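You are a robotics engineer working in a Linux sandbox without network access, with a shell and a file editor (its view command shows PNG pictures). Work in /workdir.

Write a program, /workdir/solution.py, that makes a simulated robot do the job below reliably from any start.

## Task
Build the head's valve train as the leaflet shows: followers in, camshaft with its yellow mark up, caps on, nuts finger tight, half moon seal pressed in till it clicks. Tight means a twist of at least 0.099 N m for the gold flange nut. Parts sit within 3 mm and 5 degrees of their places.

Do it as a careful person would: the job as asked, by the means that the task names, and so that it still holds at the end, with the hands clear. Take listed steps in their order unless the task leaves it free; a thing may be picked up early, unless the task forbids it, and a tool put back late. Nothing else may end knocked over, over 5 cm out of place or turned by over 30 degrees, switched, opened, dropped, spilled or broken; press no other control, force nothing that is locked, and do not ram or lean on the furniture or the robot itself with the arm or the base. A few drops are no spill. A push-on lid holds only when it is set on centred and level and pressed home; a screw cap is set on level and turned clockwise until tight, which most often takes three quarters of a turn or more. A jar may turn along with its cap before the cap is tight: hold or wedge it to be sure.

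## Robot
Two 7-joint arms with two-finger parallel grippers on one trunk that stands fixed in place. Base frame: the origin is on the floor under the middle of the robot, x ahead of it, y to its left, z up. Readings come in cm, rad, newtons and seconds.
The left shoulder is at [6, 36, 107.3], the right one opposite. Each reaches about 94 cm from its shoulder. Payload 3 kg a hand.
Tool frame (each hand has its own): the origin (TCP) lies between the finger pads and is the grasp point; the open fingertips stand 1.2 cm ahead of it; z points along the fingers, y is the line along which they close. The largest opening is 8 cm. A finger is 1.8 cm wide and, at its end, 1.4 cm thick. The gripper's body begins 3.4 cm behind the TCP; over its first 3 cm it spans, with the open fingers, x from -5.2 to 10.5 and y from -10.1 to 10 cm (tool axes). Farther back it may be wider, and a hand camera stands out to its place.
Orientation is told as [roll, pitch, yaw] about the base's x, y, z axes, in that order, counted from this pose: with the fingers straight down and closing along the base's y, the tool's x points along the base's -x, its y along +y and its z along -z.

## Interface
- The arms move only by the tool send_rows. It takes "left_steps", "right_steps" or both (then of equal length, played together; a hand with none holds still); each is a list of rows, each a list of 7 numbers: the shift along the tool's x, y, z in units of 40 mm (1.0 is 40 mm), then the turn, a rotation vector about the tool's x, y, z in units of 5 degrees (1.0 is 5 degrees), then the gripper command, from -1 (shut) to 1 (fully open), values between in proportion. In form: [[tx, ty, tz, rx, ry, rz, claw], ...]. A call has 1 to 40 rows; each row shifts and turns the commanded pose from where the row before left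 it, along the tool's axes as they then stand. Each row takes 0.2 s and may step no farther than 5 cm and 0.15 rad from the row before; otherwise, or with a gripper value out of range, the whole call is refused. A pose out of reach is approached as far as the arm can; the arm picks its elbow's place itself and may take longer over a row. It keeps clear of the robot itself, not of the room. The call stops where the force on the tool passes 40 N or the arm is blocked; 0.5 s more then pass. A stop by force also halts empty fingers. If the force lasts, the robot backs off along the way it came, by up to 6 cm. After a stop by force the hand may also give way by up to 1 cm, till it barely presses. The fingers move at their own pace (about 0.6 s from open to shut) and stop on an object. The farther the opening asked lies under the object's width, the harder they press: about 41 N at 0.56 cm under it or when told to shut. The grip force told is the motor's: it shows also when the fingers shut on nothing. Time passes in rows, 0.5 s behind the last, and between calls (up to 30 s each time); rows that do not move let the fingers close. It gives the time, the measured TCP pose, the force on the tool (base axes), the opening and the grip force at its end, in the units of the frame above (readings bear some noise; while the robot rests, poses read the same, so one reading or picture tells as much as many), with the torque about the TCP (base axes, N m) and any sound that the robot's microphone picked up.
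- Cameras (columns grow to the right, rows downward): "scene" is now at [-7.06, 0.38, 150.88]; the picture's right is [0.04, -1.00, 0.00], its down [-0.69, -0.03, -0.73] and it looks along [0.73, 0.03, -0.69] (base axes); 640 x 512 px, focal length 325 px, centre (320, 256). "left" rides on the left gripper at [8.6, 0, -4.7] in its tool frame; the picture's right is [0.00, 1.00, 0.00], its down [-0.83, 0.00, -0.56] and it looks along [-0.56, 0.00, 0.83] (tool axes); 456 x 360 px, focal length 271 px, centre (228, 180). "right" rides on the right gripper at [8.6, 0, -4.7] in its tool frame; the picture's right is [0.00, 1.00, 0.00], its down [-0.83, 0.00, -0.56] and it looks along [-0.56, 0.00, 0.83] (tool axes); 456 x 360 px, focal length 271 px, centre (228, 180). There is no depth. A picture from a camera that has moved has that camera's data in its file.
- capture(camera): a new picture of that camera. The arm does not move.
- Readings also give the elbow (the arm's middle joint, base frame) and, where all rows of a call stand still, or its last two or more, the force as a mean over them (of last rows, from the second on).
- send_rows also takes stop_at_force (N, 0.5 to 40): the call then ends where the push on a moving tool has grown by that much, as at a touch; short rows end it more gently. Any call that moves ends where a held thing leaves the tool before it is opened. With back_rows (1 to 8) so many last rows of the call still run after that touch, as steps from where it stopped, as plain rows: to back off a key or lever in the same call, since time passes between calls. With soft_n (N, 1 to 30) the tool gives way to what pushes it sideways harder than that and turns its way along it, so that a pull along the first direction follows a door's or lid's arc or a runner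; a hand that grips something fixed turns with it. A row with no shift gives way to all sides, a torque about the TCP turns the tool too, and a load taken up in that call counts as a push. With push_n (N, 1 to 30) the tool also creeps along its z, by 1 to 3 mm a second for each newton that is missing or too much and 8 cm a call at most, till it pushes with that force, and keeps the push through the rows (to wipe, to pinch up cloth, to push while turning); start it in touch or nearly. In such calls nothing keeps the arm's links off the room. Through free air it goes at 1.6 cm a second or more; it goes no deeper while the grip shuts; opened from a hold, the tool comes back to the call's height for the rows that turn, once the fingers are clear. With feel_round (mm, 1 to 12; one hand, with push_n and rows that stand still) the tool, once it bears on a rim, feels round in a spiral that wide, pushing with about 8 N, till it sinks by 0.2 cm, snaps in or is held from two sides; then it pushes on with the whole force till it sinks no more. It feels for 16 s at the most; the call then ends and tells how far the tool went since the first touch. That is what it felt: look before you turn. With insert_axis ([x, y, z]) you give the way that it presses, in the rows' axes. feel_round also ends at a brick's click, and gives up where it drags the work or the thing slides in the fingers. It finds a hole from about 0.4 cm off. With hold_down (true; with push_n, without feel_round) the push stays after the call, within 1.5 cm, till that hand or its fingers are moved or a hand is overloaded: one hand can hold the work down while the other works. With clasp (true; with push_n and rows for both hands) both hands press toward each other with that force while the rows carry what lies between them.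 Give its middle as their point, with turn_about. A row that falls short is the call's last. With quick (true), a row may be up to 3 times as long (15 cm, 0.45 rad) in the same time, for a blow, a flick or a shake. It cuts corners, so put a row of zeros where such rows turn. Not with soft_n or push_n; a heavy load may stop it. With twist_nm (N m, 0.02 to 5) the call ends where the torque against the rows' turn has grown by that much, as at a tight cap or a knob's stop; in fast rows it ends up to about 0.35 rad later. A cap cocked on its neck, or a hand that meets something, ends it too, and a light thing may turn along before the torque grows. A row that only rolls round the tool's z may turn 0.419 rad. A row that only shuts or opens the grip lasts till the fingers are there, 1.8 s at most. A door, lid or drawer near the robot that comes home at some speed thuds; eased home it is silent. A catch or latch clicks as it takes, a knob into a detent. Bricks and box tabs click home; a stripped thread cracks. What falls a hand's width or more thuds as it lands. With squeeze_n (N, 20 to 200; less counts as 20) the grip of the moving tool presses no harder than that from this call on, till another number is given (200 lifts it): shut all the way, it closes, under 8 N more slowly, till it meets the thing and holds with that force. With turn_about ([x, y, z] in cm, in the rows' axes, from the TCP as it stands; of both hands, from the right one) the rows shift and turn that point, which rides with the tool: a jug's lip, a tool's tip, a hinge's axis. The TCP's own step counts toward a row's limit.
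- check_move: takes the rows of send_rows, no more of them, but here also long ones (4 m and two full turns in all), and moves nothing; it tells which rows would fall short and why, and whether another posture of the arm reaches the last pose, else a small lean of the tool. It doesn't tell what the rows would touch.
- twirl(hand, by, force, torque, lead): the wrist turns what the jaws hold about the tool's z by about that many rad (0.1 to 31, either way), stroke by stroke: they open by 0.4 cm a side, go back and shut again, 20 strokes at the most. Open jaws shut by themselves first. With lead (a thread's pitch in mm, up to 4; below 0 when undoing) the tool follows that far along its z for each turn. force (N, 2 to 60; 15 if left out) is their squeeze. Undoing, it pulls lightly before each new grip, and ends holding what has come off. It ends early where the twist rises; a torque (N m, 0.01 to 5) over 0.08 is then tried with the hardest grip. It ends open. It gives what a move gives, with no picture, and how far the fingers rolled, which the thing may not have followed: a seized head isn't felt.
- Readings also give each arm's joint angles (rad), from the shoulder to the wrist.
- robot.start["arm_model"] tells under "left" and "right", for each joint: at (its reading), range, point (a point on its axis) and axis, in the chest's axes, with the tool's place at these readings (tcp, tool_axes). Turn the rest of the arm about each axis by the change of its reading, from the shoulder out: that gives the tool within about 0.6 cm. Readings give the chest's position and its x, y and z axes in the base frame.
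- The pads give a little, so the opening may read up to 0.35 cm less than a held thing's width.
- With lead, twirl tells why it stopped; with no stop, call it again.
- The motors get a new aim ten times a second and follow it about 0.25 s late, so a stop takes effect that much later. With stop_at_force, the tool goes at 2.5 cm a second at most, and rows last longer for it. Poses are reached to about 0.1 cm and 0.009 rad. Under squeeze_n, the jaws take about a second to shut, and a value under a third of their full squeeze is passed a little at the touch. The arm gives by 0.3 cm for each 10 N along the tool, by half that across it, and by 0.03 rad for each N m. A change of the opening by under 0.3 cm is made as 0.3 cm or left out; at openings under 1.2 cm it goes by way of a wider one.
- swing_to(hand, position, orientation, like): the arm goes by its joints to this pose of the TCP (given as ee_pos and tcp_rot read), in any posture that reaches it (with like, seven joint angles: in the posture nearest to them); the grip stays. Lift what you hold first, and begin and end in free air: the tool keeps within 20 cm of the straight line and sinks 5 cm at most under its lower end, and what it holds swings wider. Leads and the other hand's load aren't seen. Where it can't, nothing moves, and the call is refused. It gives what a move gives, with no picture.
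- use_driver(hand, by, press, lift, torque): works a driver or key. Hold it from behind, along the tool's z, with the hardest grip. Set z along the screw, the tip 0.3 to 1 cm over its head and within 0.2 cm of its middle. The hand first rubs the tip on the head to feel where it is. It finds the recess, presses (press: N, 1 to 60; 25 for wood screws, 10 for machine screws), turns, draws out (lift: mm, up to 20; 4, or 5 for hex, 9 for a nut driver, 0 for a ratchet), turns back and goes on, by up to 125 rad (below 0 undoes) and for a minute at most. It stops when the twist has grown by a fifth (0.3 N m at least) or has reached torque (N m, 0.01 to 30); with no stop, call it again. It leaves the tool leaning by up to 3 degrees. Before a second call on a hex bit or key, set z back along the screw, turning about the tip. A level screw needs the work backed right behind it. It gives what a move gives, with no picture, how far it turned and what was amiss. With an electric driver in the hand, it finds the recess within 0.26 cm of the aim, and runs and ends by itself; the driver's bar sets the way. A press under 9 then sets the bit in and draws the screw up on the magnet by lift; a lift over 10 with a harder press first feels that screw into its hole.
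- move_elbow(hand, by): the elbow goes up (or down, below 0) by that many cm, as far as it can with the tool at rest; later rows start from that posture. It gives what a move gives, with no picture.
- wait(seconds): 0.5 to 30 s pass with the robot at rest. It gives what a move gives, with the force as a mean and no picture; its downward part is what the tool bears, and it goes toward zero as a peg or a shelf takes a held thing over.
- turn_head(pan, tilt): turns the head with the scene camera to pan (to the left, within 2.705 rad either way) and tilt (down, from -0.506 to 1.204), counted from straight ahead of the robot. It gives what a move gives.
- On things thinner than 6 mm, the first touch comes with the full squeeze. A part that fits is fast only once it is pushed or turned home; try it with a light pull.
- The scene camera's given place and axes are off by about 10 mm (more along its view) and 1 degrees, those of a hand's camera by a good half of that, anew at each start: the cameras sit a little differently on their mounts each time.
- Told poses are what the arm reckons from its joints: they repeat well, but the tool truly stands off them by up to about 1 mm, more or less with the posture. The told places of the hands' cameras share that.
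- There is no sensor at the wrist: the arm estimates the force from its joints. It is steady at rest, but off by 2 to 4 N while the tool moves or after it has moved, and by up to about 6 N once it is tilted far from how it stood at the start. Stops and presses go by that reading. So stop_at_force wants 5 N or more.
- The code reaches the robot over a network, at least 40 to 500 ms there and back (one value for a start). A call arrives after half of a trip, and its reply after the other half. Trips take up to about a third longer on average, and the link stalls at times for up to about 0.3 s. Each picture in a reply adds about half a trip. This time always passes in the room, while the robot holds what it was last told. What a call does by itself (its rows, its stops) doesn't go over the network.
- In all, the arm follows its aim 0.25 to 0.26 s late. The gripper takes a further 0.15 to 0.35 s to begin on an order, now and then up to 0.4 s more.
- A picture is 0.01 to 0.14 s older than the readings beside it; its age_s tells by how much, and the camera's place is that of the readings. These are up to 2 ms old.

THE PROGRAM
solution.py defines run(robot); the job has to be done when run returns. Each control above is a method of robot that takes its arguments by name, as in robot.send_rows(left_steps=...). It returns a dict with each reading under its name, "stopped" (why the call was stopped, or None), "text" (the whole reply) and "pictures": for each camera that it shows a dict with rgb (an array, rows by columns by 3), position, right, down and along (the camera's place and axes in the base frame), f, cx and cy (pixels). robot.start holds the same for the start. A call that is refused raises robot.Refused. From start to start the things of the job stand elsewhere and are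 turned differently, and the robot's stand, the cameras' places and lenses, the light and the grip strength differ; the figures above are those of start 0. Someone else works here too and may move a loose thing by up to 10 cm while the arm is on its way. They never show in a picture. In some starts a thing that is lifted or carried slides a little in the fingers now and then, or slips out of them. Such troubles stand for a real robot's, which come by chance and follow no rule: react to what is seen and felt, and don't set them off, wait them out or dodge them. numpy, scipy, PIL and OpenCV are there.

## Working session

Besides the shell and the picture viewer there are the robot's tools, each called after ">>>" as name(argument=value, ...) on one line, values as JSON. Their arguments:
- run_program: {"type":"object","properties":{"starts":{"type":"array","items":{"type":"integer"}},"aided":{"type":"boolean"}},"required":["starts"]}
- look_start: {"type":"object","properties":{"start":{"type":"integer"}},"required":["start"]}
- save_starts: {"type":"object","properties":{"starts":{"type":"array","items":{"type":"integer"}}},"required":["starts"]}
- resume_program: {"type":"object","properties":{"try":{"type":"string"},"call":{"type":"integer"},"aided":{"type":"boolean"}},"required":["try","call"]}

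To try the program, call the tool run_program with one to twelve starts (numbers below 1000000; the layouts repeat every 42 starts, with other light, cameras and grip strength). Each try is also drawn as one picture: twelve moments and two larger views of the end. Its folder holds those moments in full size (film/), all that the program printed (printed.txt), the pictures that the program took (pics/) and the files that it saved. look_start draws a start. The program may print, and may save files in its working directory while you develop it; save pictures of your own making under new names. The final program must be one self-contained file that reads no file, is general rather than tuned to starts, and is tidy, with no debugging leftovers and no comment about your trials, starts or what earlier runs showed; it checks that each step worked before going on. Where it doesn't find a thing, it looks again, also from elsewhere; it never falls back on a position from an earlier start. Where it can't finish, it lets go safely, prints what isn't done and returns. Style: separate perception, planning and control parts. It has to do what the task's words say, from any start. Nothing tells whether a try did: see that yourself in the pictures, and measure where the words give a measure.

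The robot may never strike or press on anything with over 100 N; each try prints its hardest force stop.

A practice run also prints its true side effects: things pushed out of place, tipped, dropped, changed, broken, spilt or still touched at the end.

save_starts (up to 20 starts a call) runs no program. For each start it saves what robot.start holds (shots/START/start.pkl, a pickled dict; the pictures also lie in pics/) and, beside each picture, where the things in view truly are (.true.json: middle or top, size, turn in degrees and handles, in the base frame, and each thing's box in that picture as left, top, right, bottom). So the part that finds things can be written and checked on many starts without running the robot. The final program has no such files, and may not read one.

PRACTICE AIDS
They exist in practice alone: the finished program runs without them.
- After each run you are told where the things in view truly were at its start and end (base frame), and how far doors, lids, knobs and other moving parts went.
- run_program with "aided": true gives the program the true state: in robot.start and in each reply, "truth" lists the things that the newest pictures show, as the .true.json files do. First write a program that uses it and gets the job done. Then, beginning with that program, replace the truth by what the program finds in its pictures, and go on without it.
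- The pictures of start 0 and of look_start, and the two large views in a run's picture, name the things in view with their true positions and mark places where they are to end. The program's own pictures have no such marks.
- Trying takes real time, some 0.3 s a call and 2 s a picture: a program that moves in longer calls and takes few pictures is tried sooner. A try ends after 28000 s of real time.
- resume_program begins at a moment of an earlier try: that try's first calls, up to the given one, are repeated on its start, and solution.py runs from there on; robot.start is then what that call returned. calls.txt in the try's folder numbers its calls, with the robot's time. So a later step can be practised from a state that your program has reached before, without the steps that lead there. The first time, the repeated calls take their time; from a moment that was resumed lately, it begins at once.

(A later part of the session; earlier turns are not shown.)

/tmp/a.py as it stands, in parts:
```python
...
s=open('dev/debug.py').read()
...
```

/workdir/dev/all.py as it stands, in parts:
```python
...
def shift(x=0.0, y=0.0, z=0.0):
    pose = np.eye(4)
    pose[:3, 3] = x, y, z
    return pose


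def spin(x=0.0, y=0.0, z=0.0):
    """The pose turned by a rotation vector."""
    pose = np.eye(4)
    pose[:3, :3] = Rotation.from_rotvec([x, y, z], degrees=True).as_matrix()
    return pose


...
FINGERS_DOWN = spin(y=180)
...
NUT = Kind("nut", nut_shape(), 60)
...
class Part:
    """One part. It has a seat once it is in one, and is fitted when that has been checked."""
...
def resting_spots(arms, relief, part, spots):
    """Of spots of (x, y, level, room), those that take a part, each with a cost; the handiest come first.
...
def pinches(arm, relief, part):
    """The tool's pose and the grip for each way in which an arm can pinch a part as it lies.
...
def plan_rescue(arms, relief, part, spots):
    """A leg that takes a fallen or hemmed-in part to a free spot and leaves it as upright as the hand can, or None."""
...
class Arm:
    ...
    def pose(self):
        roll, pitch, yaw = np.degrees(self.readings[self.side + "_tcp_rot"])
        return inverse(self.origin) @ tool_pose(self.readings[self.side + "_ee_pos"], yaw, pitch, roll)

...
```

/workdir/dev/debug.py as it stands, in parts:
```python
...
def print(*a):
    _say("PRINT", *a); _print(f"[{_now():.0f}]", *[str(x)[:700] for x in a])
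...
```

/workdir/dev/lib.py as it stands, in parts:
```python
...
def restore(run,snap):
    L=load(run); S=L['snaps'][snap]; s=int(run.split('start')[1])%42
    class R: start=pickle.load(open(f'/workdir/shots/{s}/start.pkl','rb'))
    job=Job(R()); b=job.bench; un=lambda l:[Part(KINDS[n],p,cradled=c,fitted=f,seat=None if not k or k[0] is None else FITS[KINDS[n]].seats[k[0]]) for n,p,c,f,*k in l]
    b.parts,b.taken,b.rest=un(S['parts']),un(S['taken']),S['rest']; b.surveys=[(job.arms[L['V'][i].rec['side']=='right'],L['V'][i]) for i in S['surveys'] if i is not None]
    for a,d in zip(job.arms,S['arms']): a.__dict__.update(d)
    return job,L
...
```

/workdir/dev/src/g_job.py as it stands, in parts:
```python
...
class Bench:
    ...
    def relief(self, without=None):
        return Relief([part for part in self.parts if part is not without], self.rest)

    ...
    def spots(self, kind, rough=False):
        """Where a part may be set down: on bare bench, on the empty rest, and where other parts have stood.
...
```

```bash
cd /workdir; cat > /tmp/t1.py <<'E'
exec(open('/workdir/dev/lib.py').read())
job,L=restore('050_start137',14); b=job.bench
b.parts=[p for p in b.parts if not (p.kind is NUT and not p.fitted and p.pose[0,3]<-14 and abs(p.pose[1,3]+22)<1)]
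print([(p.kind.name,p.pose[:3,3]) for p in b.parts if not p.fitted])
nut=Part(NUT,shift(-14.57,-21.70,-10.57)@spin(z=-2.7)@spin(x=90))
rel=b.relief()
for arm in job.arms:
    opts=list(pinches(arm,rel,nut))
    print(arm.side,len(opts))
    seen={}
    for t,g in opts:
        e=Rotation.from_matrix((t@FINGERS_DOWN)[:3,:3]).as_euler("ZYX",degrees=True)
        k=(g.width,round(e[0]/10)*10)
        seen.setdefault(k,{}).setdefault(round(e[1]),[]).append(g.cost)
    for k in sorted(seen):
        if abs((k[1]+45)%90-45)<6: print(k,{p:round(min(c),1) for p,c in sorted(seen[k].items())[::2]})
sp=b.spots(NUT,rough=True); rs=resting_spots(job.arms,rel,nut,sp); print([(s.round(1),round(c,1)) for s,c in rs[:12]])
print(plan_rescue(job.arms,rel,nut,sp).cost)
E
python - < /tmp/t1.py
```

```text
[('nut', array([-14.212, -26.543, -10.681])), ('nut', array([-14.   , -30.957, -10.695]))]
left 0
right 1645
(1.1, 0) {-27: np.float64(11.9), -21: np.float64(8.7), -15: np.float64(5.1), -9: np.float64(2.0), -3: np.float64(0.8), 3: np.float64(0.0), 9: np.float64(0.0), 15: np.float64(0.5)}
(1.1, 180) {-15: np.float64(0.7), -9: np.float64(0.0), -3: np.float64(0.0), 3: np.float64(0.8), 9: np.float64(2.0), 15: np.float64(4.9), 21: np.float64(8.0), 27: np.float64(11.2), 33: np.float64(14.4)}
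[(array([-11. ,   3.8, -12. ]), np.float64(1.0)), (array([-10.5,   5.5, -12. ]), np.float64(1.1)), (array([-11.2,   7.2, -12. ]), np.float64(1.2)), (array([-11.2,   1.8, -12. ]), np.float64(1.0)), (array([-11.8,   9. , -12. ]), np.float64(1.3)), (array([-17.2,  -3.1, -11.1]), np.float64(1.3)), (array([-12.,  12., -12.]), np.float64(1.4)), (array([-12.2,  14. , -12. ]), np.float64(1.5)), (array([-10.8,   0. , -12. ]), np.float64(0.9)), (array([-17.4,  -0.1, -11.1]), np.float64(1.5)), (array([-17.7,   2.9, -11.1]), np.float64(1.7)), (array([ -9.5,   7.8, -12. ]), np.float64(1.7))]
14.50529475449558
```

```bash
cd /workdir; grep -H "< plan \[nut" runs/*/log.txt | grep -v "w=1.3" | sed 's/  */ /g' | awk -F: '{c[$1]++; if (c[$1]<=3) print}' | cut -c1-230; cat dev/src/d_finding.py | sed -n '/^def identify/,/^def [a-z_]*(/p' | head -70
```

```text
runs/043_start112/log.txt:[ 1127.0] < plan [nut(-15.68 -28.43 -10.13 | -1.5 0.0 180.0), Leg[right take(-15.60 -28.30 -9.58 | 58.5 35.0 0.0) leave(-17.26 -26.11 -9.49 | -60.0 -10.0 -0.0) last=False w=1.4 cost=22.69]] cpu 2.7
runs/043_start112/log.txt:[ 1177.7] < plan [nut(-16.58 -27.25 -10.13 | -1.0 0.0 180.0), Leg[right take(-16.49 -27.41 -9.58 | -61.0 40.0 -0.0) leave(-17.29 -26.07 -9.43 | -60.0 -10.0 -0.0) last=False w=1.4 cost=22.48]] cpu 2.4
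runs/043_start112/log.txt:[ 1223.8] < plan [nut(-16.54 -27.38 -10.08 | -6.9 0.0 180.0), Leg[right take(-16.45 -27.25 -9.54 | 53.1 35.0 0.0) leave(-17.26 -26.11 -9.49 | -60.0 -10.0 -0.0) last=False w=1.4 cost=22.62]] cpu 2.4
runs/045_start105/log.txt:[ 1979.8] < plan [nut(-9.96 -20.99 -12.46 | 5.8 0.0 0.0), Leg[right take(-9.96 -20.99 -10.83 | 65.8 -0.0 0.0) leave(-10.05 -25.43 -9.56 | 30.0 -0.0 0.0) last=False w=1.4 cost=0.81]] cpu 3.1
runs/050_start136/log.txt:[ 1941.5] < plan [nut(-12.03 -31.91 -12.46 | 65.9 0.0 0.0), Leg[right take(-12.03 -31.90 -10.79 | 65.9 3.0 0.0) leave(-12.43 -27.19 -9.56 | 0.0 3.0 0.0) last=False w=1.4 cost=0.86]] cpu 3.9
runs/050_start137/log.txt:[ 1648.8] < plan [nut(-14.17 -16.95 -11.39 | 179.4 0.0 90.0), Leg[right take(-14.16 -16.40 -10.77 | -0.6 3.0 0.0) leave(-14.51 -22.21 -9.81 | 180.0 -3.0 0.0) last=False w=1.1 cost=14.79]] cpu 2.9
runs/050_start137/log.txt:[ 1796.5] < plan [nut(-12.51 -20.77 -10.64 | 115.1 0.0 90.0), Leg[right take(-11.93 -20.71 -9.77 | -64.9 42.0 0.0) leave(-14.09 -22.21 -9.68 | 180.0 -3.0 0.0) last=False w=1.1 cost=17.27]] cpu 3.2
runs/050_start137/log.txt:[ 1858.9] < plan [nut(-14.32 -21.68 -10.58 | -1.1 0.0 90.0), Leg[right take(-14.32 -22.23 -9.96 | 178.9 -3.0 0.0) leave(-14.56 -22.21 -9.81 | 180.0 -3.0 0.0) last=False w=1.1 cost=14.39]] cpu 3.5
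def identify(kind, views, point, possible):
    """The part, in any possible posture, that best explains some pictures of a place from all round; or None."""
    models = [Part(kind, spin(x=tilt)) for tilt in kind.tilts] + [Part(kind, np.eye(4), True)] * (kind is SEAL)
    found = []
    for model in models:
        in_head = point[2] - (model.centre[2] - model.foot) + np.array([-1.6, 0, 1.6])
        levels, rise = (in_head, 0.75) if point[2] > FLOOR_Z - 3 else (BENCH_Z + np.array([0.3, 1.2]), 0.45)
        guesses = [part for level in levels for part in spot_parts(
            model, views, np.r_[point[:2], level], 3.8, 36, np.arange(-rise, rise + 0.1, 0.15))]
        guesses = clearest(filter(possible, guesses), views)[:3]
        found += [align(part, views, loose_freedoms(0.2, 0.2, 6.4)) for part in guesses]
    found = clearest(filter(possible, found), views)[:4]
    tilted = [align(part, views, TILT_FREEDOMS) for part in found]
    return max(filter(possible, found + tilted), key=lambda part: likeness(part, views) / (1.1 if part in tilted else 1), default=None)


def changes(before, after, known, size):
```

```bash
cd /workdir; cat dev/src/d_finding.py | head -260
```

```text
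def peaks(scores, apart, floor, count):
    """Row and column of the highest local maxima."""
    highest = cv2.dilate(scores, np.ones((2 * apart + 1,) * 2, np.uint8))
    cells = np.argwhere((scores >= highest) & (scores > floor))
    return cells[np.argsort(-scores[tuple(cells.T)])[:count]]


def bolt_holes_near(view, centre, radius):
    """Points of a level plane that look like one of the head's bolt holes, the best first."""
    scale = 10
    colours, points, shown = view.plan(centre, radius, scale)
    distance = np.hypot(*np.mgrid[-8:9, -8:9]) / scale
    template = np.clip((distance - BOLT_HOLE_RADIUS) * 6 + 0.5, 0, 1).astype(np.float32)
    scores = np.pad(cv2.matchTemplate(np.log(colours.mean(2) + 10), template, cv2.TM_CCOEFF_NORMED), 8) * shown
    return points[tuple(peaks(scores, 8, 0.65, 40).T)]


def find_head(view):
    """A first pose of the head from the pattern of its bolt holes, or None."""
    best, most = None, 6
    pattern = BOLT_HOLES[:, 0] + 1j * BOLT_HOLES[:, 1]
    for depth in (24, 27, 30, 33, 37):
        below = view.eye - [0, 0, depth]
        spots = (bolt_holes_near(view, below, 0.9 * depth) - below) @ [1, 1j, 0]
        for (a, b), row in itertools.product(itertools.permutations(spots, 2), range(4)):
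            factor = (b - a) / (pattern[row + 4] - pattern[row])
            if not 0.85 < abs(factor) < 1.15 or factor.real < 0:
                continue
            gaps = np.abs((a + factor * (pattern - pattern[row]))[:, None] - spots)
            met = gaps.min(1) < 0.9
            if met.sum() > most:
                factor, middle = np.polyfit(pattern[met], spots[gaps.argmin(1)[met]], 1)
                place = view.eye + np.array([middle.real, middle.imag, -depth]) / abs(factor)
                best = shift(*place) @ spin(z=np.angle(factor, deg=True)) @ shift(z=-BOLT_HOLES[0, 2])
                most = met.sum()
    return best


def bolt_hole_pixel(view, near, doubt):
    """The pixel of the middle of the bolt hole near a point, or None if no round hole shows there."""
    grey = view.rgb.mean(2)
    outward = np.c_[arc(1, count=32), np.zeros(32)]
    circle = np.c_[outward[:, :2], np.ones(32)]
    radii = np.linspace(0.2, 0.8, 25)
    for centre in bolt_holes_near(view, near, doubt + 1)[:3]:
        for _ in range(4):
            spokes = sample(grey, view.project(centre + radii[:, None] * outward[:, None]))
            rise = np.maximum(np.diff(np.sqrt(spokes + 5)), 0) ** 2
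            rim = rise @ (radii[1:] + radii[:-1]) / 2 / (rise.sum(1) + 1e-6)
            fit = np.linalg.lstsq(circle, rim, rcond=None)[0]
            centre = centre + [fit[0], fit[1], 0]
        dark = spokes[:, -1].min() > 1.3 * spokes[:, 0].mean()
        if dark and np.std(rim - circle @ fit) < 0.045 and abs(fit[2] - BOLT_HOLE_RADIUS) < 0.09:
            return view.project(centre)
    return None


class Calibration:
    """Fits the head's pose and the camera's place on the hand to the bolt holes in several views."""

    PRIOR = np.array([5, 5, 5, 10, 0.7, 0.7, 0.7, 0.7, 0.7, 0.7])
    WOBBLE = np.array([0.03, 0.03, 0.03, 0.06, 0.06, 0.06])

    def __init__(self):
        self.head, self.mount = np.eye(4), CAMERA_MOUNT
        self.middle, self.prior = np.zeros(10), self.PRIOR.copy()
        self.sightings = []
        self.misfit = np.inf

    def add(self, view):
        view.mount = self.mount
        doubt = 3.0 if len(self.sightings) < 3 else 1.0
        pixels = [bolt_hole_pixel(view, hole, doubt) for hole in apply(self.head, BOLT_HOLES)]
        seen = [k for k, pixel in enumerate(pixels) if pixel is not None]
        if len(seen) >= 3:
            self.sightings.append((view, BOLT_HOLES[seen], np.array([pixels[k] for k in seen])))
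            self.solve()

    def fix_height(self, height):
        """Takes in the head's height as a touch has told it."""
        self.middle[2], self.prior[2] = height, 0.02
        self.solve()

    @staticmethod
    def poses(values):
        return shift(*values[:3]) @ spin(z=values[3]), CAMERA_MOUNT @ shift(*values[4:7]) @ spin(*values[7:10])

    def misses(self, values):
        head, mount = self.poses(values)
        return np.concatenate([
            (view.project(apply(head, holes), mount @ shift(*wobble[:3]) @ spin(*wobble[3:])) - pixels).ravel()
            for (view, holes, pixels), wobble in zip(self.sightings, values[10:].reshape(-1, 6))])

    def solve(self):
        spread = np.r_[self.prior, np.tile(self.WOBBLE, len(self.sightings))]
        middle = np.r_[self.middle, np.zeros(6 * len(self.sightings))]
        fit = least_squares(lambda v: np.r_[self.misses(v) / 0.2, (v - middle) / spread], middle, loss="soft_l1")
        self.head, self.mount = self.poses(fit.x)
        self.misfit = np.median(np.abs(self.misses(fit.x)))


def loose_freedoms(sideways, height, turn):
    return np.eye(6)[[0, 1, 2, 5]] * np.array([sideways, sideways, height, turn])[:, None]


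def sighted_freedoms(part, view, sideways, height):
    """The doubt about a resting part that was seen in one picture: most along the line of sight."""
    freedoms = loose_freedoms(sideways, height, 10)
    sight = view.eye - part.centre
    freedoms[2, :3] = sight * height / sight[2]
    return freedoms[:3] if part.kind is FOLLOWER and abs(part.pose[2, 2]) > 0.99 else freedoms


TILT_FREEDOMS = np.diag([0.25, 0.25, 0.35, 16, 16, 16 / 3])


def held_freedoms(tool, sink, turn):
    """The doubt about a held part: it may sink between the pads and turn between them."""
    across, none = tool[:3, 1], np.zeros(3)
    return np.array([[0, 0, sink, 0, 0, 0], np.r_[0.15 * across, none], np.r_[none, turn * across]])


def wooden(colours):
    red, green, blue = np.moveaxis(colours + 4, -1, 0)
    return (red > 1.3 * blue) & (green > 0.6 * red) & (green < 0.92 * red) & (blue > 0.4 * green)


def golden(colours):
    red, green, blue = np.moveaxis(colours + 4, -1, 0)
    return (blue < 0.62 * green) & (green > 0.68 * red - 4) & (green < 1.05 * red)


def colour_fit(part, view):
    """From 0 to 1, how well the picture has the part's colours where the part would be."""
    def colours(points):
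        return view.colours(apply(part.pose, points))

    if part.cradled:
        ends = wooden(colours([[x, 0, -0.84] for x in (-2.05, 2.05)]))
        others = wooden(colours([[0, 0, 0], [0, -1.8, -1.75], [0, 1.8, -1.75], [-3.5, 0, -1.75], [3.5, 0, -1.75]]))
        return ends.any() and not others.any()
    inner = colours(part.shape.centre + 0.7 * (visible_rows(part, view)[:, 0] - part.shape.centre))
    if part.kind is FOLLOWER and part.upright:
        inner = colours(np.c_[arc(0.8), np.full(24, 2.6)])
    if part.kind is NUT:
        return golden(inner).mean() > 0.6
    usual = np.median(inner, 0)
    grey = usual.max() < 1.35 * usual.min() + 5
    return grey and (part.kind is not SEAL or usual.mean() < np.percentile(view.rgb, 85))


def likely_places(model, colours, scale):
    """Where in a picture from above the colours allow for such a part."""
    if model.kind is NUT:
        return cv2.blur(golden(colours).astype(np.float32), (scale, scale)) > 0.3
    if model.cradled:
        _, labels, stats, _ = cv2.connectedComponentsWithStats(wooden(colours).astype(np.uint8))
        small = (stats[:, 2:4].max(1) < 7 * scale) & (stats[:, 4] > 0.3 * scale ** 2)
        return cv2.distanceTransform((~small[labels]).astype(np.uint8), cv2.DIST_L2, 3) < 2.2 * scale
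    return True


def likeness(part, views):
    """How well some pictures show a part as it is thought to lie, from 0 to 1."""
    return np.mean([agreement(part, view) * colour_fit(part, view) for view in views])


def match_maps(model, yaws, view, centre, radius, scale):
    """For each yaw, how well a picture bears out a part that rests at each point round a centre."""
    part, size = model.resting(*centre), model.shape.radius
    level = np.percentile(apply(part.pose, visible_rows(part, view)[:, 0])[:, 2], 70)
    colours, _, shown = view.plan(np.r_[centre[:2], level], radius + size, scale)
    field = edge_field(colours) * shown
    half = int(size * scale * 1.3) + 3
    scores = np.zeros((len(yaws), *field.shape), np.float32)
    for score, yaw in zip(scores, yaws):
        part = model.resting(*centre, yaw)
        rows = visible_rows(part, view)
        spots, ahead, darker = (
            on_level(apply(part.pose, rows[:, 0] + 0.01 * step), view.eye, level) - (centre[0] + 1j * centre[1])
            for step in (0, rows[:, 1], rows[:, 3]))
        normals = 1j * (ahead - spots) / np.abs(ahead - spots)
        bright = -normals * np.sign(((darker - spots) * normals.conj()).real) * rows[:, 3].any(1)
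        cells = np.clip(np.round(np.c_[spots.imag, spots.real] * scale).astype(int) + half, 0, 2 * half)
        weights = 1 / np.sum((normals[:, None] * normals.conj()).real ** 8, 1)
        score += correlate(field ** 2, cells, weights * normals ** 2, half) + correlate(field, cells, weights * bright, half)
        score /= weights @ (1 + np.abs(bright))
    scores *= likely_places(model, colours, scale)
    return scores


def spot_parts(model, views, centre, radius, count, rises=None):
    """Where, round a point of a level surface, pictures show a part in the model's posture.

    With rises, the part may rest that much higher; the search is then finer, and its finds may lie close together.
    """
    scale = 9 if rises is None else 15
    rises, apart = ([0], scale) if rises is None else (rises, 2)
    span = model.kind.symmetry if abs(model.pose[2, 2]) > 0.99 else 360
    yaws = np.arange(0, span, min(15, np.degrees(0.24 / model.shape.radius)))
    half = round(radius * scale)
    scores = np.zeros((len(rises), len(yaws), 2 * half + 1, 2 * half + 1), np.float32)
    for view in views:
        maps = match_maps(model, yaws, view, centre, radius, scale)
        sight = model.resting(*centre).centre - view.eye
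        inner = slice(maps.shape[1] // 2 - half, maps.shape[1] // 2 + half + 1)
        for score, rise in zip(scores, rises):
            score += np.roll(maps, np.round(rise * scale * sight[:2] / sight[2]).astype(int), (2, 1))[:, inner, inner]
    steps = np.arange(-half, half + 1) / scale
    best = scores.max((0, 1)) * (np.hypot(*np.meshgrid(steps, steps)) < radius) / len(views)
    found = []
    for row, column in peaks(best, apart, 0.05, count):
        rise, yaw = np.unravel_index(scores[:, :, row, column].argmax(), scores.shape[:2])
        found.append(model.resting(*centre + [steps[column], steps[row], rises[rise]], yaws[yaw]))
    return found


def clearest(parts, views):
    return sorted(parts, key=lambda part: -likeness(part, views))


def sight_parts(kind, view, level, count):
    """The upright parts that one picture seems to show on a level surface, the clearest first."""
    sight = view.sights(view.middle - [0, view.focal * sin(8)])
    centre = view.eye + sight * (level - view.eye[2]) / sight[2]
    models = [Part(kind, np.eye(4), cradled) for cradled in {False, kind is SEAL}]
    found = [part for model in models for part in spot_parts(model, [view], centre, 18, count)]
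    return clearest([align(part, [view], sighted_freedoms(part, view, 0.3, 0.7)) for part in found], [view])


def identify(kind, views, point, possible):
    """The part, in any possible posture, that best explains some pictures of a place from all round; or None."""
    models = [Part(kind, spin(x=tilt)) for tilt in kind.tilts] + [Part(kind, np.eye(4), True)] * (kind is SEAL)
    found = []
    for model in models:
        in_head = point[2] - (model.centre[2] - model.foot) + np.array([-1.6, 0, 1.6])
        levels, rise = (in_head, 0.75) if point[2] > FLOOR_Z - 3 else (BENCH_Z + np.array([0.3, 1.2]), 0.45)
        guesses = [part for level in levels for part in spot_parts(
            model, views, np.r_[point[:2], level], 3.8, 36, np.arange(-rise, rise + 0.1, 0.15))]
        guesses = clearest(filter(possible, guesses), views)[:3]
        found += [align(part, views, loose_freedoms(0.2, 0.2, 6.4)) for part in guesses]
    found = clearest(filter(possible, found), views)[:4]
    tilted = [align(part, views, TILT_FREEDOMS) for part in found]
    return max(filter(possible, found + tilted), key=lambda part: likeness(part, views) / (1.1 if part in tilted else 1), default=None)


def changes(before, after, known, size):
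    """Pixels round which a picture differs from an earlier one from nearly the same pose, the plainest first.

    Where known parts are or were, a change counts for less. The size is that of the change sought, in pixels.
    """
    pixels = np.stack(np.meshgrid(*map(np.arange, after.rgb.shape[1::-1])), -1).astype(float)
    points = after.eye + 22 * after.sights(pixels)
    old, new = (np.log(cv2.GaussianBlur(rgb, (0, 0), 1.2) + 15) for rgb in (before.colours(points), after.rgb))
    new -= cv2.GaussianBlur(np.clip(new - old, -0.3, 0.3), (0, 0), 40)
    patch = np.ones((4, 4), np.uint8)
    excess = np.maximum(new - cv2.dilate(old, patch), cv2.erode(old, patch) - new).max(2)
    weights = (before.shows(points) & after.shows(points)).astype(np.float32)
```

```bash
cd /workdir; grep -A12 "w=1.4 cost=0.86" runs/050_start136/log.txt | grep "gap" | cut -c1-170; grep -A12 "w=1.4 cost=22" runs/043_start112/log.txt | grep "gap" | cut -c1-170 | head -5; grep "PRINT\|< plan \[nut.*w=1.[14]\|END" runs/043_start112/log.txt | cut -c1-200 | tail -12; cat runs/043_start112/printed.txt | tail -5
for r in runs/*/log.txt; do grep -H "< plan \[.*last=False" $r | grep -v "0\.0 0\.0), Leg" | sed 's/  */ /g; s/cpu.*//; s/runs.//; s/.log.txt//; s/< plan//' | awk '{c++; if (c<=4) print}' ; done | cut -c1-200 | tail -60
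```

```text
[ 1954.5]        #679 right 5 {'stop_at_force': 9} (-11.96 -31.96 -10.00 | 65.9 3.1 -0.0) gap 2.69 N 0.1 F [-0.4, -1.6, -0.5] | row 5 (right hand): TOUCH; the commanded p
[ 1956.0]        #680 right 3 {'squeeze_n': 60} (-11.96 -31.96 -10.00 | 65.9 3.1 -0.0) gap 1.22 N 39.5 F [-0.5, -1.2, -1.1] |  
[ 1965.3]        #686 right 20 {'stop_at_force': 6} (-12.38 -27.20 -9.99 | -0.2 3.5 0.1) gap 1.22 N 39.8 F [0.9, 0.3, -2.5] | row 12 (right hand): TOUCH; the commanded po
[ 1142.3]        #451 right 5 {'stop_at_force': 9} (-15.63 -28.31 -9.55 | 58.7 34.9 0.1) gap 2.69 F [-0.3, 1.8, 0.0] |  
[ 1143.9]        #452 right 3 {'squeeze_n': 60} (-15.63 -28.30 -9.55 | 58.7 34.9 0.1) gap 1.23 F [-0.3, 1.8, 0.1] |  
[ 1155.7]        #458 right 21 {'stop_at_force': 6} (-17.26 -26.08 -9.45 | -60.0 -9.9 0.0) gap 1.23 F [-0.7, -0.4, 0.2] | row 12 (right hand): TOUCH; the commanded pose n
[ 1190.8]        #473 right 5 {'stop_at_force': 9} (-16.53 -27.43 -9.57 | -61.2 40.0 0.0) gap 2.74 F [1.1, -0.3, 2.0] |  
[ 1192.4]        #474 right 3 {'squeeze_n': 60} (-16.53 -27.43 -9.56 | -61.2 40.0 0.0) gap 1.23 F [1.2, -0.3, 2.1] |  
[  266.0]    PRINT the part left the fingers
[ 1104.8]    PRINT the part left the fingers
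[ 1127.0]    < plan [nut(-15.68 -28.43 -10.13 | -1.5 0.0 180.0), Leg[right take(-15.60 -28.30 -9.58 | 58.5 35.0 0.0) leave(-17.26 -26.11 -9.49 | -60.0 -10.0 -0.0) last=False w=1.4 cost=22.69]] cpu 2.7
[ 1177.7]    < plan [nut(-16.58 -27.25 -10.13 | -1.0 0.0 180.0), Leg[right take(-16.49 -27.41 -9.58 | -61.0 40.0 -0.0) leave(-17.29 -26.07 -9.43 | -60.0 -10.0 -0.0) last=False w=1.4 cost=22.48]] cpu 2
[ 1223.8]    < plan [nut(-16.54 -27.38 -10.08 | -6.9 0.0 180.0), Leg[right take(-16.45 -27.25 -9.54 | 53.1 35.0 0.0) leave(-17.26 -26.11 -9.49 | -60.0 -10.0 -0.0) last=False w=1.4 cost=22.62]] cpu 2.4
[ 1273.0]    < plan [nut(-16.57 -27.22 -10.08 | 3.4 0.0 180.0), Leg[right take(-16.49 -27.06 -9.54 | 63.4 40.0 0.0) leave(-17.29 -26.07 -9.52 | -60.0 -10.0 -0.0) last=False w=1.4 cost=22.47]] cpu 2.4
[ 1322.6]    < plan [nut(-16.55 -27.38 -10.13 | 0.3 0.0 180.0), Leg[right take(-16.46 -27.54 -9.59 | -59.7 40.0 0.0) leave(-17.29 -26.07 -9.43 | -60.0 -10.0 -0.0) last=False w=1.4 cost=22.48]] cpu 2.2
[ 1368.4]    < plan [nut(-16.47 -27.32 -10.10 | 0.1 0.0 180.0), Leg[right take(-16.38 -27.48 -9.55 | -59.9 40.0 0.0) leave(-17.29 -26.07 -9.43 | -60.0 -10.0 -0.0) last=False w=1.4 cost=22.47]] cpu 2.6
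[ 1414.4]    < plan [nut(-16.55 -27.31 -10.10 | -2.4 0.0 180.0), Leg[right take(-16.45 -27.50 -9.56 | -62.4 45.0 -0.0) leave(-12.42 -21.39 -9.41 | -90.0 -5.0 0.0) last=False w=1.4 cost=22.29]] cpu 2.2
[ 1465.3]    < plan [nut(-12.46 -22.86 -10.11 | 31.6 0.0 180.0), Leg[right take(-12.46 -22.95 -9.59 | 91.6 -25.0 0.0) leave(-16.41 -2.38 -9.58 | 0.0 20.0 0.0) last=False w=1.4 cost=22.66]] cpu 2.3
[ 2516.1]  END cpu 205.793206426
[266] the part left the fingers
[1105] the part left the fingers
035_start15:[ 1102.8]  [seal(-12.08 -15.73 -10.69 | 29.6 8.3 173.8), Leg[right take(-12.17 -15.69 -9.12 | 30.5 -10.0 0.0) leave(-20.71 31.00 -9.57 | 180.0 40.0 0.0) last=False w=1.3 cost=26.85]] 
035_start15:[ 2235.8]  [seal(-12.12 -15.52 -10.63 | 31.5 -2.4 172.7), Leg[right take(-12.32 -15.54 -9.05 | 31.2 -10.0 0.0) leave(-20.73 31.00 -9.66 | 180.0 40.0 0.0) last=False w=1.3 cost=28.43]] 
035_start15:[ 2541.0]  [seal(-12.11 -15.42 -10.66 | 32.3 5.9 171.4), Leg[right take(-12.24 -15.38 -9.09 | 33.2 -10.0 0.0) leave(-20.72 31.00 -9.59 | 180.0 40.0 0.0) last=False w=1.3 cost=27.54]] 
035_start30:[ 1433.2]  [seal(-4.92 -13.34 -0.16 | 89.8 -3.6 4.4), Leg[right take(-4.89 -13.37 0.27 | 90.3 2.4 19.4) leave(-18.50 20.00 -9.94 | -150.0 6.0 15.0) last=False w=1.3 cost=12.13]] 
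035_start30:[ 1950.0]  [seal(-4.93 -13.47 0.06 | 90.1 -2.4 4.3), Leg[right take(-4.90 -13.49 0.41 | 90.1 -2.4 19.3) leave(-19.00 21.75 -10.03 | -30.0 -0.0 15.0) last=False w=1.3 cost=11.72]] 
035_start30:[ 1991.2]  [seal(-4.91 -14.06 -0.02 | -90.1 -2.4 4.3), Leg[left take(-4.97 -14.02 0.83 | -178.9 28.3 -0.3) leave(-19.00 21.75 -9.53 | -60.0 24.0 -3.0) last=False w=3.35 cost=8.12]] 
036_start15:[ 286.9]  [cap(-8.90 -18.24 -9.66 | 42.6 6.4 173.5), Leg[right take(-10.67 -20.05 -10.57 | 43.3 -5.0 -0.0) leave(-17.54 -4.15 -5.73 | 120.0 50.0 0.0) last=False w=1.6 cost=22.17]] 
036_start15:[ 393.8]  [cap(-8.90 -18.21 -9.67 | 42.6 6.8 173.3), Leg[right take(-10.69 -20.08 -10.43 | 63.4 -20.0 0.0) leave(-18.99 -3.49 -5.34 | 90.0 50.0 0.0) last=False w=1.6 cost=24.97]] 
036_start19:[ 246.5]  [cap(-10.35 -21.01 -10.26 | 86.2 0.0 90.0), Leg[right take(-9.35 -21.08 -9.45 | -173.8 0.0 0.0) leave(-15.94 -1.20 -8.83 | 120.0 50.0 0.0) last=False w=6.7 cost=15.47]] 
036_start19:[ 483.9]  [cap(-15.48 -1.75 -10.31 | 22.1 0.0 90.0), Leg[left take(-15.11 -2.68 -9.69 | 22.1 -5.0 0.0) leave(-15.57 -1.71 -9.30 | 0.0 -0.0 0.0) last=False w=2.0 cost=14.77]] 
036_start19:[ 635.7]  [cap(-15.71 -0.99 -10.39 | 22.7 0.0 90.0), Leg[left take(-17.54 -2.84 -9.58 | 22.7 -0.0 0.0) leave(-18.02 -1.71 -9.41 | 0.0 -0.0 0.0) last=False w=2.0 cost=15.21]] 
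036_start19:[ 2003.8]  [cap(-15.60 -0.71 -10.25 | 0.6 0.0 90.0), Leg[left take(-17.99 -1.73 -9.70 | 0.6 0.0 0.0) leave(-18.02 -1.71 -9.67 | 0.0 -0.0 0.0) last=False w=2.0 cost=14.71]] 
036_start24:[ 1396.8]  [cap(-5.05 -19.72 -10.77 | 53.5 5.5 87.8), Leg[right take(-5.67 -22.23 -10.54 | 53.7 -0.0 0.0) leave(-14.61 -16.69 -10.25 | 0.0 5.0 0.0) last=False w=2.0 cost=16.63]] 
036_start24:[ 2577.3]  [cap(-5.08 -19.67 -10.75 | 53.1 8.2 84.7), Leg[right take(-5.71 -22.18 -10.28 | 83.8 -10.0 0.0) leave(-19.08 -1.99 -5.79 | 90.0 40.0 -0.0) last=False w=2.0 cost=19.14]] 
036_start33:[ 478.9]  [cap(-4.63 -19.78 -11.47 | 72.4 9.9 1.7), Leg[right take(-5.24 -21.85 -9.97 | 72.1 -0.0 0.0) leave(-18.51 -0.65 -9.40 | -30.0 -5.0 0.0) last=False w=1.6 cost=3.54]] 
036_start4:[ 2027.5]  [seal(1.52 -26.76 -10.79 | -26.2 0.0 90.0), Leg[right take(1.64 -26.53 -9.83 | 63.8 -25.0 0.0) leave(-4.49 -25.68 -9.41 | -90.0 45.0 0.0) last=False w=3.35 cost=6.33]] 
037_start18:[ 1122.4]  [follower(-2.93 -14.07 -0.22 | -88.8 -10.2 83.9), Leg[right take(-4.96 -14.08 0.67 | 0.1 -25.0 0.0) leave(-12.79 -35.00 -9.48 | 0.0 45.0 0.0) last=False w=3.0 cost=7.66]] 
037_start18:[ 2139.4]  [follower(-2.94 -13.44 -0.25 | -90.7 -0.0 90.0), Leg[right take(-5.54 -13.78 0.82 | -150.7 50.0 0.0) leave(-13.25 -35.65 -8.55 | 60.0 -20.0 0.0) last=False w=3.0 cost=32.37]] 
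037_start20:[ 877.7]  [follower(-7.12 28.05 -10.53 | -7.6 5.7 13.8), Leg[left take(-7.00 27.55 -8.67 | -78.2 5.0 0.0) leave(-14.51 26.49 -10.12 | -150.0 -10.0 0.0) last=False w=3.0 cost=0.52]] 
037_start25:[ 628.3]  [follower(-18.10 22.37 -10.46 | -102.1 -0.0 90.0), Leg[right take(-18.89 22.54 -9.75 | 167.9 45.0 0.0) leave(-18.97 27.59 -10.53 | 30.0 -25.0 -0.0) last=False w=3.0 cost=8.70]] 
037_start32:[ 282.2]  [follower(-12.92 10.69 -9.63 | 11.5 0.0 180.0), Leg[right take(-12.94 10.69 -9.67 | 1.5 -10.0 0.0) leave(-21.03 -25.32 -9.29 | -60.0 40.0 -0.0) last=False w=3.0 cost=27.12]] 
037_start32:[ 368.1]  [follower(-23.00 -22.29 -9.67 | 5.7 0.0 180.0), Leg[left take(-23.17 -22.34 -10.07 | -164.3 40.0 0.0) leave(-22.09 -27.16 -9.60 | -30.0 -20.0 -0.0) last=False w=3.0 cost=23.75]] 
037_start32:[ 503.1]  [follower(-23.39 -25.61 -10.72 | 57.7 0.0 90.0), Leg[right take(-22.80 -25.98 -10.03 | 147.7 -25.0 0.0) leave(-21.50 -31.12 -10.50 | 90.0 40.0 -0.0) last=False w=3.0 cost=11.28]]
037_start32:[ 790.5]  [follower(-22.21 -24.15 -9.69 | 7.0 0.0 180.0), Leg[left take(-22.38 -24.20 -10.09 | -163.0 40.0 0.0) leave(-22.09 -27.16 -9.60 | -30.0 -20.0 -0.0) last=False w=3.0 cost=23.68]] 
037_start38:[ 252.5]  [follower(-8.49 35.13 -10.58 | -24.4 0.0 90.0), Leg[left take(-9.31 33.31 -10.49 | 65.6 -15.0 0.0) leave(-21.00 31.77 -9.55 | -90.0 45.0 0.0) last=False w=3.0 cost=13.77]] 
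037_start6:[ 427.1]  [follower(0.39 2.17 -0.68 | -133.2 4.3 159.1), Leg[right take(0.20 2.85 -0.75 | -82.5 -5.0 0.0) leave(-15.86 27.60 -9.31 | 150.0 45.0 0.0) last=False w=3.0 cost=26.81]] 
037_start6:[ 521.9]  [follower(-17.42 28.32 -10.60 | 64.3 0.0 90.0), Leg[left take(-16.18 27.73 -10.44 | 154.3 -25.0 0.0) leave(-17.81 23.14 -10.12 | -120.0 40.0 0.0) last=False w=3.0 cost=8.85]] 
037_start6:[ 863.2]  [follower(-12.57 25.22 -10.52 | -85.3 0.0 90.0), Leg[right take(-13.23 25.17 -9.87 | 4.7 -20.0 -0.0) leave(-18.02 29.44 -10.41 | 150.0 40.0 0.0) last=False w=3.0 cost=9.31]] 
037_start6:[ 949.3]  [follower(-18.46 30.04 -9.65 | 8.2 0.0 180.0), Leg[left take(-18.47 29.86 -10.05 | -91.8 40.0 0.0) leave(-14.41 26.41 -9.55 | 150.0 -20.0 0.0) last=False w=3.0 cost=21.25]] 
039_start85:[ 681.5]  [follower(-6.89 28.56 -9.09 | -95.8 0.0 90.0), Leg[left take(-8.87 28.76 -8.99 | -5.8 -15.0 0.0) leave(-18.77 -16.87 -9.55 | -150.0 45.0 0.0) last=False w=3.0 cost=18.97]] 
039_start93:[ 653.0]  [follower(-5.37 21.55 -10.59 | -5.5 -15.5 -4.0), Leg[left take(-5.89 21.75 -8.68 | -36.2 -10.0 0.0) leave(-18.27 29.75 -10.05 | 0.0 5.0 0.0) last=False w=3.0 cost=2.69]] 
039_start93:[ 2652.2]  [seal(-16.35 -12.67 -10.40 | 29.3 0.1 -0.4), Leg[left take(-16.35 -12.67 -9.96 | 35.4 -5.9 8.6) leave(-17.36 -1.71 -8.96 | -54.0 -6.0 9.0) last=False w=1.3 cost=8.92]] 
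039_start93:[ 2700.1]  [seal(-16.49 -12.62 -10.30 | 29.1 0.1 -0.4), Leg[left take(-16.49 -12.62 -9.86 | 35.1 -5.9 2.6) leave(-17.78 1.26 -8.96 | -54.0 -6.0 3.0) last=False w=1.3 cost=5.89]] 
043_start103:[ 596.8]  [follower(0.19 12.04 -2.93 | -93.0 -28.3 11.6), Leg[left take(-0.16 13.03 -0.60 | -90.0 -20.0 0.0) leave(5.34 25.17 -9.39 | -150.0 5.0 0.0) last=False w=3.0 cost=4.79]] 
043_start108:[ 965.1]  [cap(-10.45 -25.97 -10.34 | 84.7 0.0 90.0), Leg[right take(-9.36 -26.09 -9.53 | 164.7 -25.0 0.0) leave(-18.22 -0.36 -9.22 | 120.0 50.0 0.0) last=False w=6.7 cost=11.12]] 
043_start112:[ 1127.0]  [nut(-15.68 -28.43 -10.13 | -1.5 0.0 180.0), Leg[right take(-15.60 -28.30 -9.58 | 58.5 35.0 0.0) leave(-17.26 -26.11 -9.49 | -60.0 -10.0 -0.0) last=False w=1.4 cost=22.69]] 
043_start112:[ 1177.7]  [nut(-16.58 -27.25 -10.13 | -1.0 0.0 180.0), Leg[right take(-16.49 -27.41 -9.58 | -61.0 40.0 -0.0) leave(-17.29 -26.07 -9.43 | -60.0 -10.0 -0.0) last=False w=1.4 cost=22.48]] 
043_start112:[ 1223.8]  [nut(-16.54 -27.38 -10.08 | -6.9 0.0 180.0), Leg[right take(-16.45 -27.25 -9.54 | 53.1 35.0 0.0) leave(-17.26 -26.11 -9.49 | -60.0 -10.0 -0.0) last=False w=1.4 cost=22.62]] 
043_start112:[ 1273.0]  [nut(-16.57 -27.22 -10.08 | 3.4 0.0 180.0), Leg[right take(-16.49 -27.06 -9.54 | 63.4 40.0 0.0) leave(-17.29 -26.07 -9.52 | -60.0 -10.0 -0.0) last=False w=1.4 cost=22.47]] 
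045_start115:[ 3411.1]  [seal(9.97 -28.35 -10.44 | 1.7 -6.0 3.3), Leg[right take(9.91 -28.38 -9.94 | -5.2 -17.6 1.1) leave(-18.90 -2.92 -9.02 | -36.0 -12.0 -3.0) last=False w=1.3 cost=8.88]] 
045_start115:[ 3469.3]  [seal(10.13 -28.35 -10.61 | 1.5 8.2 1.8), Leg[right take(10.21 -28.36 -10.01 | -12.5 -15.6 14.7) leave(-13.25 -17.50 -9.77 | 76.0 -24.0 15.0) last=False w=1.3 cost=18.54]] 
045_start115:[ 3504.1]  [seal(10.22 -28.36 -9.93 | 0.5 8.2 1.8), Leg[right take(10.31 -28.38 -9.31 | -0.4 -18.8 1.9) leave(-18.90 -2.92 -8.90 | 90.0 -27.0 -0.0) last=False w=1.3 cost=9.03]] 
045_start115:[ 3540.6]  [seal(9.93 -29.22 -11.41 | -36.1 0.0 90.0), Leg[right take(10.08 -28.97 -10.28 | 23.9 -20.0 0.0) leave(-16.55 -3.26 -8.93 | 0.0 25.0 0.0) last=False w=3.35 cost=19.16]] 
045_start118:[ 2192.6]  [seal(-15.94 -2.64 -10.67 | -139.7 0.0 90.0), Leg[right take(-15.85 -2.75 -9.49 | 130.3 45.0 0.0) leave(-17.60 5.00 -9.16 | -30.0 -25.0 0.0) last=False w=3.35 cost=7.55]] 
050_start128:[ 800.9]  [follower(-10.80 26.83 -9.14 | -57.6 0.0 90.0), Leg[right take(-12.53 25.72 -8.44 | 32.4 -27.0 0.0) leave(-19.16 20.49 -9.51 | 150.0 48.0 0.0) last=False w=3.0 cost=7.00]] 
050_start128:[ 873.6]  [follower(-10.74 26.86 -8.69 | -57.7 0.0 98.6), Leg[right take(-12.46 25.78 -8.28 | 32.3 -27.0 -0.0) leave(-19.37 22.72 -9.46 | 150.0 51.0 0.0) last=False w=3.0 cost=9.31]] 
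050_start128:[ 2633.9]  [seal(-22.99 0.49 -11.74 | 69.0 -12.3 -178.4), Leg[right take(-22.96 0.53 -10.47 | 69.3 42.0 0.0) leave(-17.13 20.27 -9.76 | 60.0 -15.0 0.0) last=False w=1.3 cost=21.15]] 
050_start128:[ 2712.4]  [seal(-16.15 22.00 -12.00 | 59.9 0.0 180.0), Leg[right take(-16.17 21.96 -10.46 | 59.9 -15.0 0.0) leave(-18.27 27.25 -9.75 | 180.0 36.0 0.0) last=False w=1.3 cost=22.56]] 
050_start129:[ 463.7]  [follower(-13.94 20.88 -10.98 | -59.7 0.1 -0.2), Leg[left take(-13.94 20.88 -8.83 | -59.7 0.1 -0.2) leave(-13.98 20.87 -8.82 | -60.0 -0.0 0.0) last=False w=3.0 cost=3.31]] 
050_start129:[ 476.6]  [follower(-14.00 20.93 -10.99 | -59.7 0.1 -0.2), Leg[left take(-13.99 20.93 -8.84 | -59.7 0.1 -0.2) leave(-13.98 20.87 -8.82 | -60.0 -0.0 0.0) last=False w=3.0 cost=3.31]] 
050_start129:[ 499.3]  [follower(-13.94 20.89 -10.96 | -60.1 0.0 -0.1), Leg[left take(-13.93 20.90 -8.81 | -60.1 -0.0 -0.1) leave(-13.98 20.87 -8.82 | -60.0 -0.0 0.0) last=False w=3.0 cost=3.31]] 
050_start132:[ 823.2]  [follower(-0.17 -3.58 -0.61 | 170.2 0.0 155.0), Leg[right take(-0.12 -3.31 -0.60 | -89.8 -9.0 0.0) leave(-16.24 27.32 -10.05 | 150.0 48.0 0.0) last=False w=3.0 cost=22.44]] 
050_start132:[ 1869.2]  [follower(-0.20 -3.61 -0.59 | 166.3 -0.0 155.0), Leg[right take(-0.14 -3.34 -0.59 | 86.3 9.0 0.0) leave(-17.53 27.75 -9.23 | 0.0 -18.0 0.0) last=False w=3.0 cost=23.01]] 
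050_start132:[ 2444.6]  [follower(-0.12 -12.64 0.49 | -172.5 4.6 173.0), Leg[right take(-0.09 -12.82 0.03 | -92.2 54.0 0.0) leave(-17.43 27.75 -9.59 | 0.0 -18.0 0.0) last=False w=3.0 cost=22.48]] 
050_start135:[ 7428.0]  [seal(-4.80 -13.75 0.80 | 92.7 4.7 1.7), Leg[right take(-4.93 -13.69 1.55 | 2.6 1.7 -4.7) leave(-15.56 -1.47 -8.69 | -0.0 -0.0 0.0) last=False w=3.35 cost=1.24]] 
050_start135:[ 7807.7]  [seal(-4.63 -13.75 1.17 | 86.7 -10.4 11.6), Leg[right take(-4.76 -13.63 1.50 | 88.9 -6.0 0.0) leave(-15.26 -1.47 -9.14 | 0.0 3.0 0.0) last=False w=1.3 cost=4.25]] 
050_start137:[ 1648.8]  [nut(-14.17 -16.95 -11.39 | 179.4 0.0 90.0), Leg[right take(-14.16 -16.40 -10.77 | -0.6 3.0 0.0) leave(-14.51 -22.21 -9.81 | 180.0 -3.0 0.0) last=False w=1.1 cost=14.79]] 
050_start137:[ 1796.5]  [nut(-12.51 -20.77 -10.64 | 115.1 0.0 90.0), Leg[right take(-11.93 -20.71 -9.77 | -64.9 42.0 0.0) leave(-14.09 -22.21 -9.68 | 180.0 -3.0 0.0) last=False w=1.1 cost=17.27]] 
050_start137:[ 1858.9]  [nut(-14.32 -21.68 -10.58 | -1.1 0.0 90.0), Leg[right take(-14.32 -22.23 -9.96 | 178.9 -3.0 0.0) leave(-14.56 -22.21 -9.81 | 180.0 -3.0 0.0) last=False w=1.1 cost=14.39]] 
050_start137:[ 2031.4]  [nut(-14.57 -21.70 -10.57 | -2.7 0.0 90.0), Leg[right take(-14.59 -22.25 -9.96 | 177.3 -3.0 0.0) leave(-14.56 -22.21 -9.81 | 180.0 -3.0 0.0) last=False w=1.1 cost=14.39]] 
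```

```bash
cd /workdir; cat dev/src/a_geometry.py; grep "PRINT\|< plan\|< inspect" runs/050_start128/log.txt | tail -12 | cut -c1-200
```

```text
"""Builds the valve train of a cylinder head with two arms.

The order is the leaflet's: followers, camshaft, caps, nuts, half moon seal.
Lengths are in cm, angles in degrees and forces in N; a pose is a 4 x 4 matrix.

The file has five parts: geometry, perception, planning, control and the job.
"""
import itertools
from contextlib import suppress
from dataclasses import dataclass, replace

import cv2
import numpy as np
from scipy.ndimage import gaussian_filter1d, map_coordinates
from scipy.optimize import least_squares
from scipy.spatial.transform import Rotation


class Trouble(Exception):
    """A step did not work out; the caller may try it again."""


# ============================================================================
# Geometry: poses, and the shapes of the head, the parts and the hand
# ============================================================================

def shift(x=0.0, y=0.0, z=0.0):
    pose = np.eye(4)
    pose[:3, 3] = x, y, z
    return pose


def spin(x=0.0, y=0.0, z=0.0):
    """The pose turned by a rotation vector."""
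    pose = np.eye(4)
    pose[:3, :3] = Rotation.from_rotvec([x, y, z], degrees=True).as_matrix()
    return pose


def inverse(pose):
    return np.linalg.inv(pose)


def apply(pose, points):
    return np.asarray(points, float) @ pose[:3, :3].T + pose[:3, 3]


def wrap(angle):
    return (angle + 180) % 360 - 180


def yaw_of(pose):
    return np.degrees(np.arctan2(pose[1, 0], pose[0, 0]))


def unrolled(pose):
    """The pose turned about its own y till its z is on top."""
    return pose @ spin(y=np.degrees(np.arctan2(pose[2, 0], pose[2, 2])))


def angle_between(a, b):
    return np.degrees(np.arccos(np.clip(a @ b / np.linalg.norm(a) / np.linalg.norm(b), -1, 1)))


def sin(angle):
    return np.sin(np.radians(angle))


def cos(angle):
    return np.cos(np.radians(angle))


FINGERS_DOWN = spin(y=180)


def tool_pose(position, yaw=0.0, pitch=0.0, roll=0.0):
    """A positive pitch leans the wrist away from the camera's side."""
    return shift(*position) @ spin(z=yaw) @ spin(y=pitch) @ spin(x=roll) @ FINGERS_DOWN


def arc(radius, start=0, end=360, count=24):
    angles = np.linspace(start, end, count, endpoint=end - start < 360)
    return radius * np.c_[cos(angles), sin(angles)]


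class Prism:
    """An anticlockwise outline drawn out from low to high along the last of its axes."""

    GRAIN = 0.04

    def __init__(self, outline, low, high, axes="xyz"):
        self.outline, self.low, self.high = np.array(outline, float), low, high
        self.axes = np.eye(3)[["xyz".index(axis) for axis in axes]]
        self.corner = self.outline.min(0) - 2 * self.GRAIN
        cells = np.round((self.outline - self.corner) / self.GRAIN).astype(np.int32)
        mask = cv2.fillPoly(np.zeros(cells.max(0)[::-1] + 3, np.uint8), [cells], 1)
        self.mask = cv2.erode(mask, np.ones((3, 3), np.uint8)).T > 0

    @property
    def corners(self):
        return np.array([[*corner, level] for corner in self.outline for level in (self.low, self.high)]) @ self.axes

    def contains(self, points):
        local = points @ self.axes.T
        cells = np.round((local[..., :2] - self.corner) / self.GRAIN).astype(int)
        cells = np.clip(cells, 0, np.array(self.mask.shape) - 1)
        between = (local[..., 2] > self.low + self.GRAIN) & (local[..., 2] < self.high - self.GRAIN)
        return between & self.mask[cells[..., 0], cells[..., 1]]

    def edges(self, spacing):
        """Rows of point, tangent, normal (only where the surface is round) and dark side."""
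        rows, none = [], np.zeros(3)
        sides = np.roll(self.outline, -1, 0) - self.outline
        normals = sides[:, ::-1] * [1, -1] / np.linalg.norm(sides, axis=1)[:, None]
        for corner, side, normal, before in zip(self.outline, sides, normals, np.roll(normals, 1, 0)):
            for share, level in itertools.product(shares(np.linalg.norm(side), spacing), (self.low, self.high)):
                rows.append([[*corner + share * side, level], [-normal[1], normal[0], 0], none, none])
            rounded = [*(normal + before) / 2, 0] if angle_between(normal, before) < 25 else none
            for share in shares(self.high - self.low, spacing):
                rows.append([[*corner, self.low + share * (self.high - self.low)], [0, 0, 1], rounded, none])
        return np.array(rows, float) @ self.axes


def shares(length, spacing):
    count = max(1, round(length / spacing))
    return (np.arange(count) + 0.5) / count


def dark_disc(centre, radius, count=24):
    """Edge rows of a hole or a dark face that looks along z."""
    outward = np.c_[arc(1, count=count), np.zeros(count)]
    return np.stack([centre + radius * outward, np.cross([0, 0, 1], outward), 0 * outward, -outward], 1)


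class Shape:
    """A part as the cameras see it: the edges of some prisms, and its dark discs."""

    def __init__(self, prisms, discs=(), spacing=0.25):
        self.prisms = prisms
        self.rows = np.concatenate([prism.edges(spacing) for prism in prisms] + list(discs))
        self.centre = (self.points.min(0) + self.points.max(0)) / 2
        self.radius = np.linalg.norm(self.points - self.centre, axis=1).max()
        self.girth = np.linalg.norm((self.points - self.centre)[:, :2], axis=1).max()

    @property
    def points(self):
        return self.rows[:, 0]

    @property
    def height(self):
        return max(prism.corners[:, 2].max() for prism in self.prisms)

    def seen_from(self, eye):
        """The edge rows that show from a point of the part's own frame."""
        sight = eye - self.points
        sight /= np.linalg.norm(sight, axis=1)[:, None]
        shows = np.abs(np.sum(self.rows[:, 2] * sight, 1)) < sin(7.5)
        shows &= np.abs(np.sum(self.rows[:, 1] * sight, 1)) < cos(20)
        rays = self.points[shows, None] + np.geomspace(0.1, 6, 24)[:, None] * sight[shows, None]
        hidden = np.any([prism.contains(rays).any(1) for prism in self.prisms], 0)
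        return self.rows[shows][~hidden]
[ 3240.8]    < plan [seal(-15.96 26.56 -12.08 | 0.0 0.0 180.0), Leg[left take(-15.90 26.56 -10.51 | -180.0 -18.0 0.0) leave(-17.05 22.25 -9.73 | 0.0 24.0 0.0) last=False w=1.3 cost=22.40]] cpu 4.2
[ 3359.9]      < inspect [1.654, seal(-18.38 22.20 -11.96 | 0.1 0.0 180.0)] cpu 23.3
[ 3359.9]    < plan [seal(-18.38 22.20 -11.96 | 0.1 0.0 180.0), Leg[right take(-18.47 22.20 -10.35 | 0.1 -24.0 0.0) leave(-18.11 26.50 -9.70 | 180.0 33.0 0.0) last=False w=1.3 cost=21.91]] cpu 4.4
[ 3402.5]    PRINT the fingers did not get the seal properly
[ 3467.4]      < inspect [0.338, seal(-21.92 21.74 -10.24 | -1.3 0.0 0.0)] cpu 22.1
[ 3545.3]      < inspect [1.767, seal(-20.10 30.65 -12.08 | 176.6 0.0 180.0)] cpu 24.3
[ 3545.3]    < plan [seal(-20.10 30.65 -12.08 | 176.6 0.0 180.0), Leg[left take(-20.12 30.43 -10.45 | -93.4 45.0 0.0) leave(-16.94 24.57 -10.56 | -150.0 -21.0 0.0) last=False w=3.35 cost=22.05]] cpu 4
[ 3643.6]      < inspect [1.987, seal(-17.88 24.03 -11.35 | -60.2 0.0 90.0)] cpu 22.0
[ 3643.6]    < plan [seal(-17.88 24.03 -11.35 | -60.2 0.0 90.0), Leg[right take(-17.64 24.17 -10.42 | 29.8 -21.0 0.0) leave(-17.22 0.01 -9.38 | 120.0 54.0 0.0) last=False w=3.35 cost=6.96]] cpu 3.9
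[ 3723.8]      < inspect [1.740, seal(-17.21 -0.45 -9.59 | 31.3 0.0 0.0)] cpu 21.4
[ 3723.8]    < plan [seal(-17.21 -0.45 -9.59 | 31.3 0.0 0.0), Leg[left take(-17.28 -0.32 -8.82 | -58.7 -5.0 0.0) leave(0.00 15.35 1.37 | -90.0 -5.0 0.0) last=True w=3.35 cost=0.90]] cpu 0.0
[ 3752.5]    < plan [seal(-17.16 -0.45 -9.56 | 31.7 0.0 0.0), Leg[left take(-17.24 -0.32 -8.79 | -58.3 -5.0 0.0) leave(0.00 15.35 1.37 | -90.0 -5.0 0.0) last=True w=3.35 cost=0.90]] cpu 0.0
```

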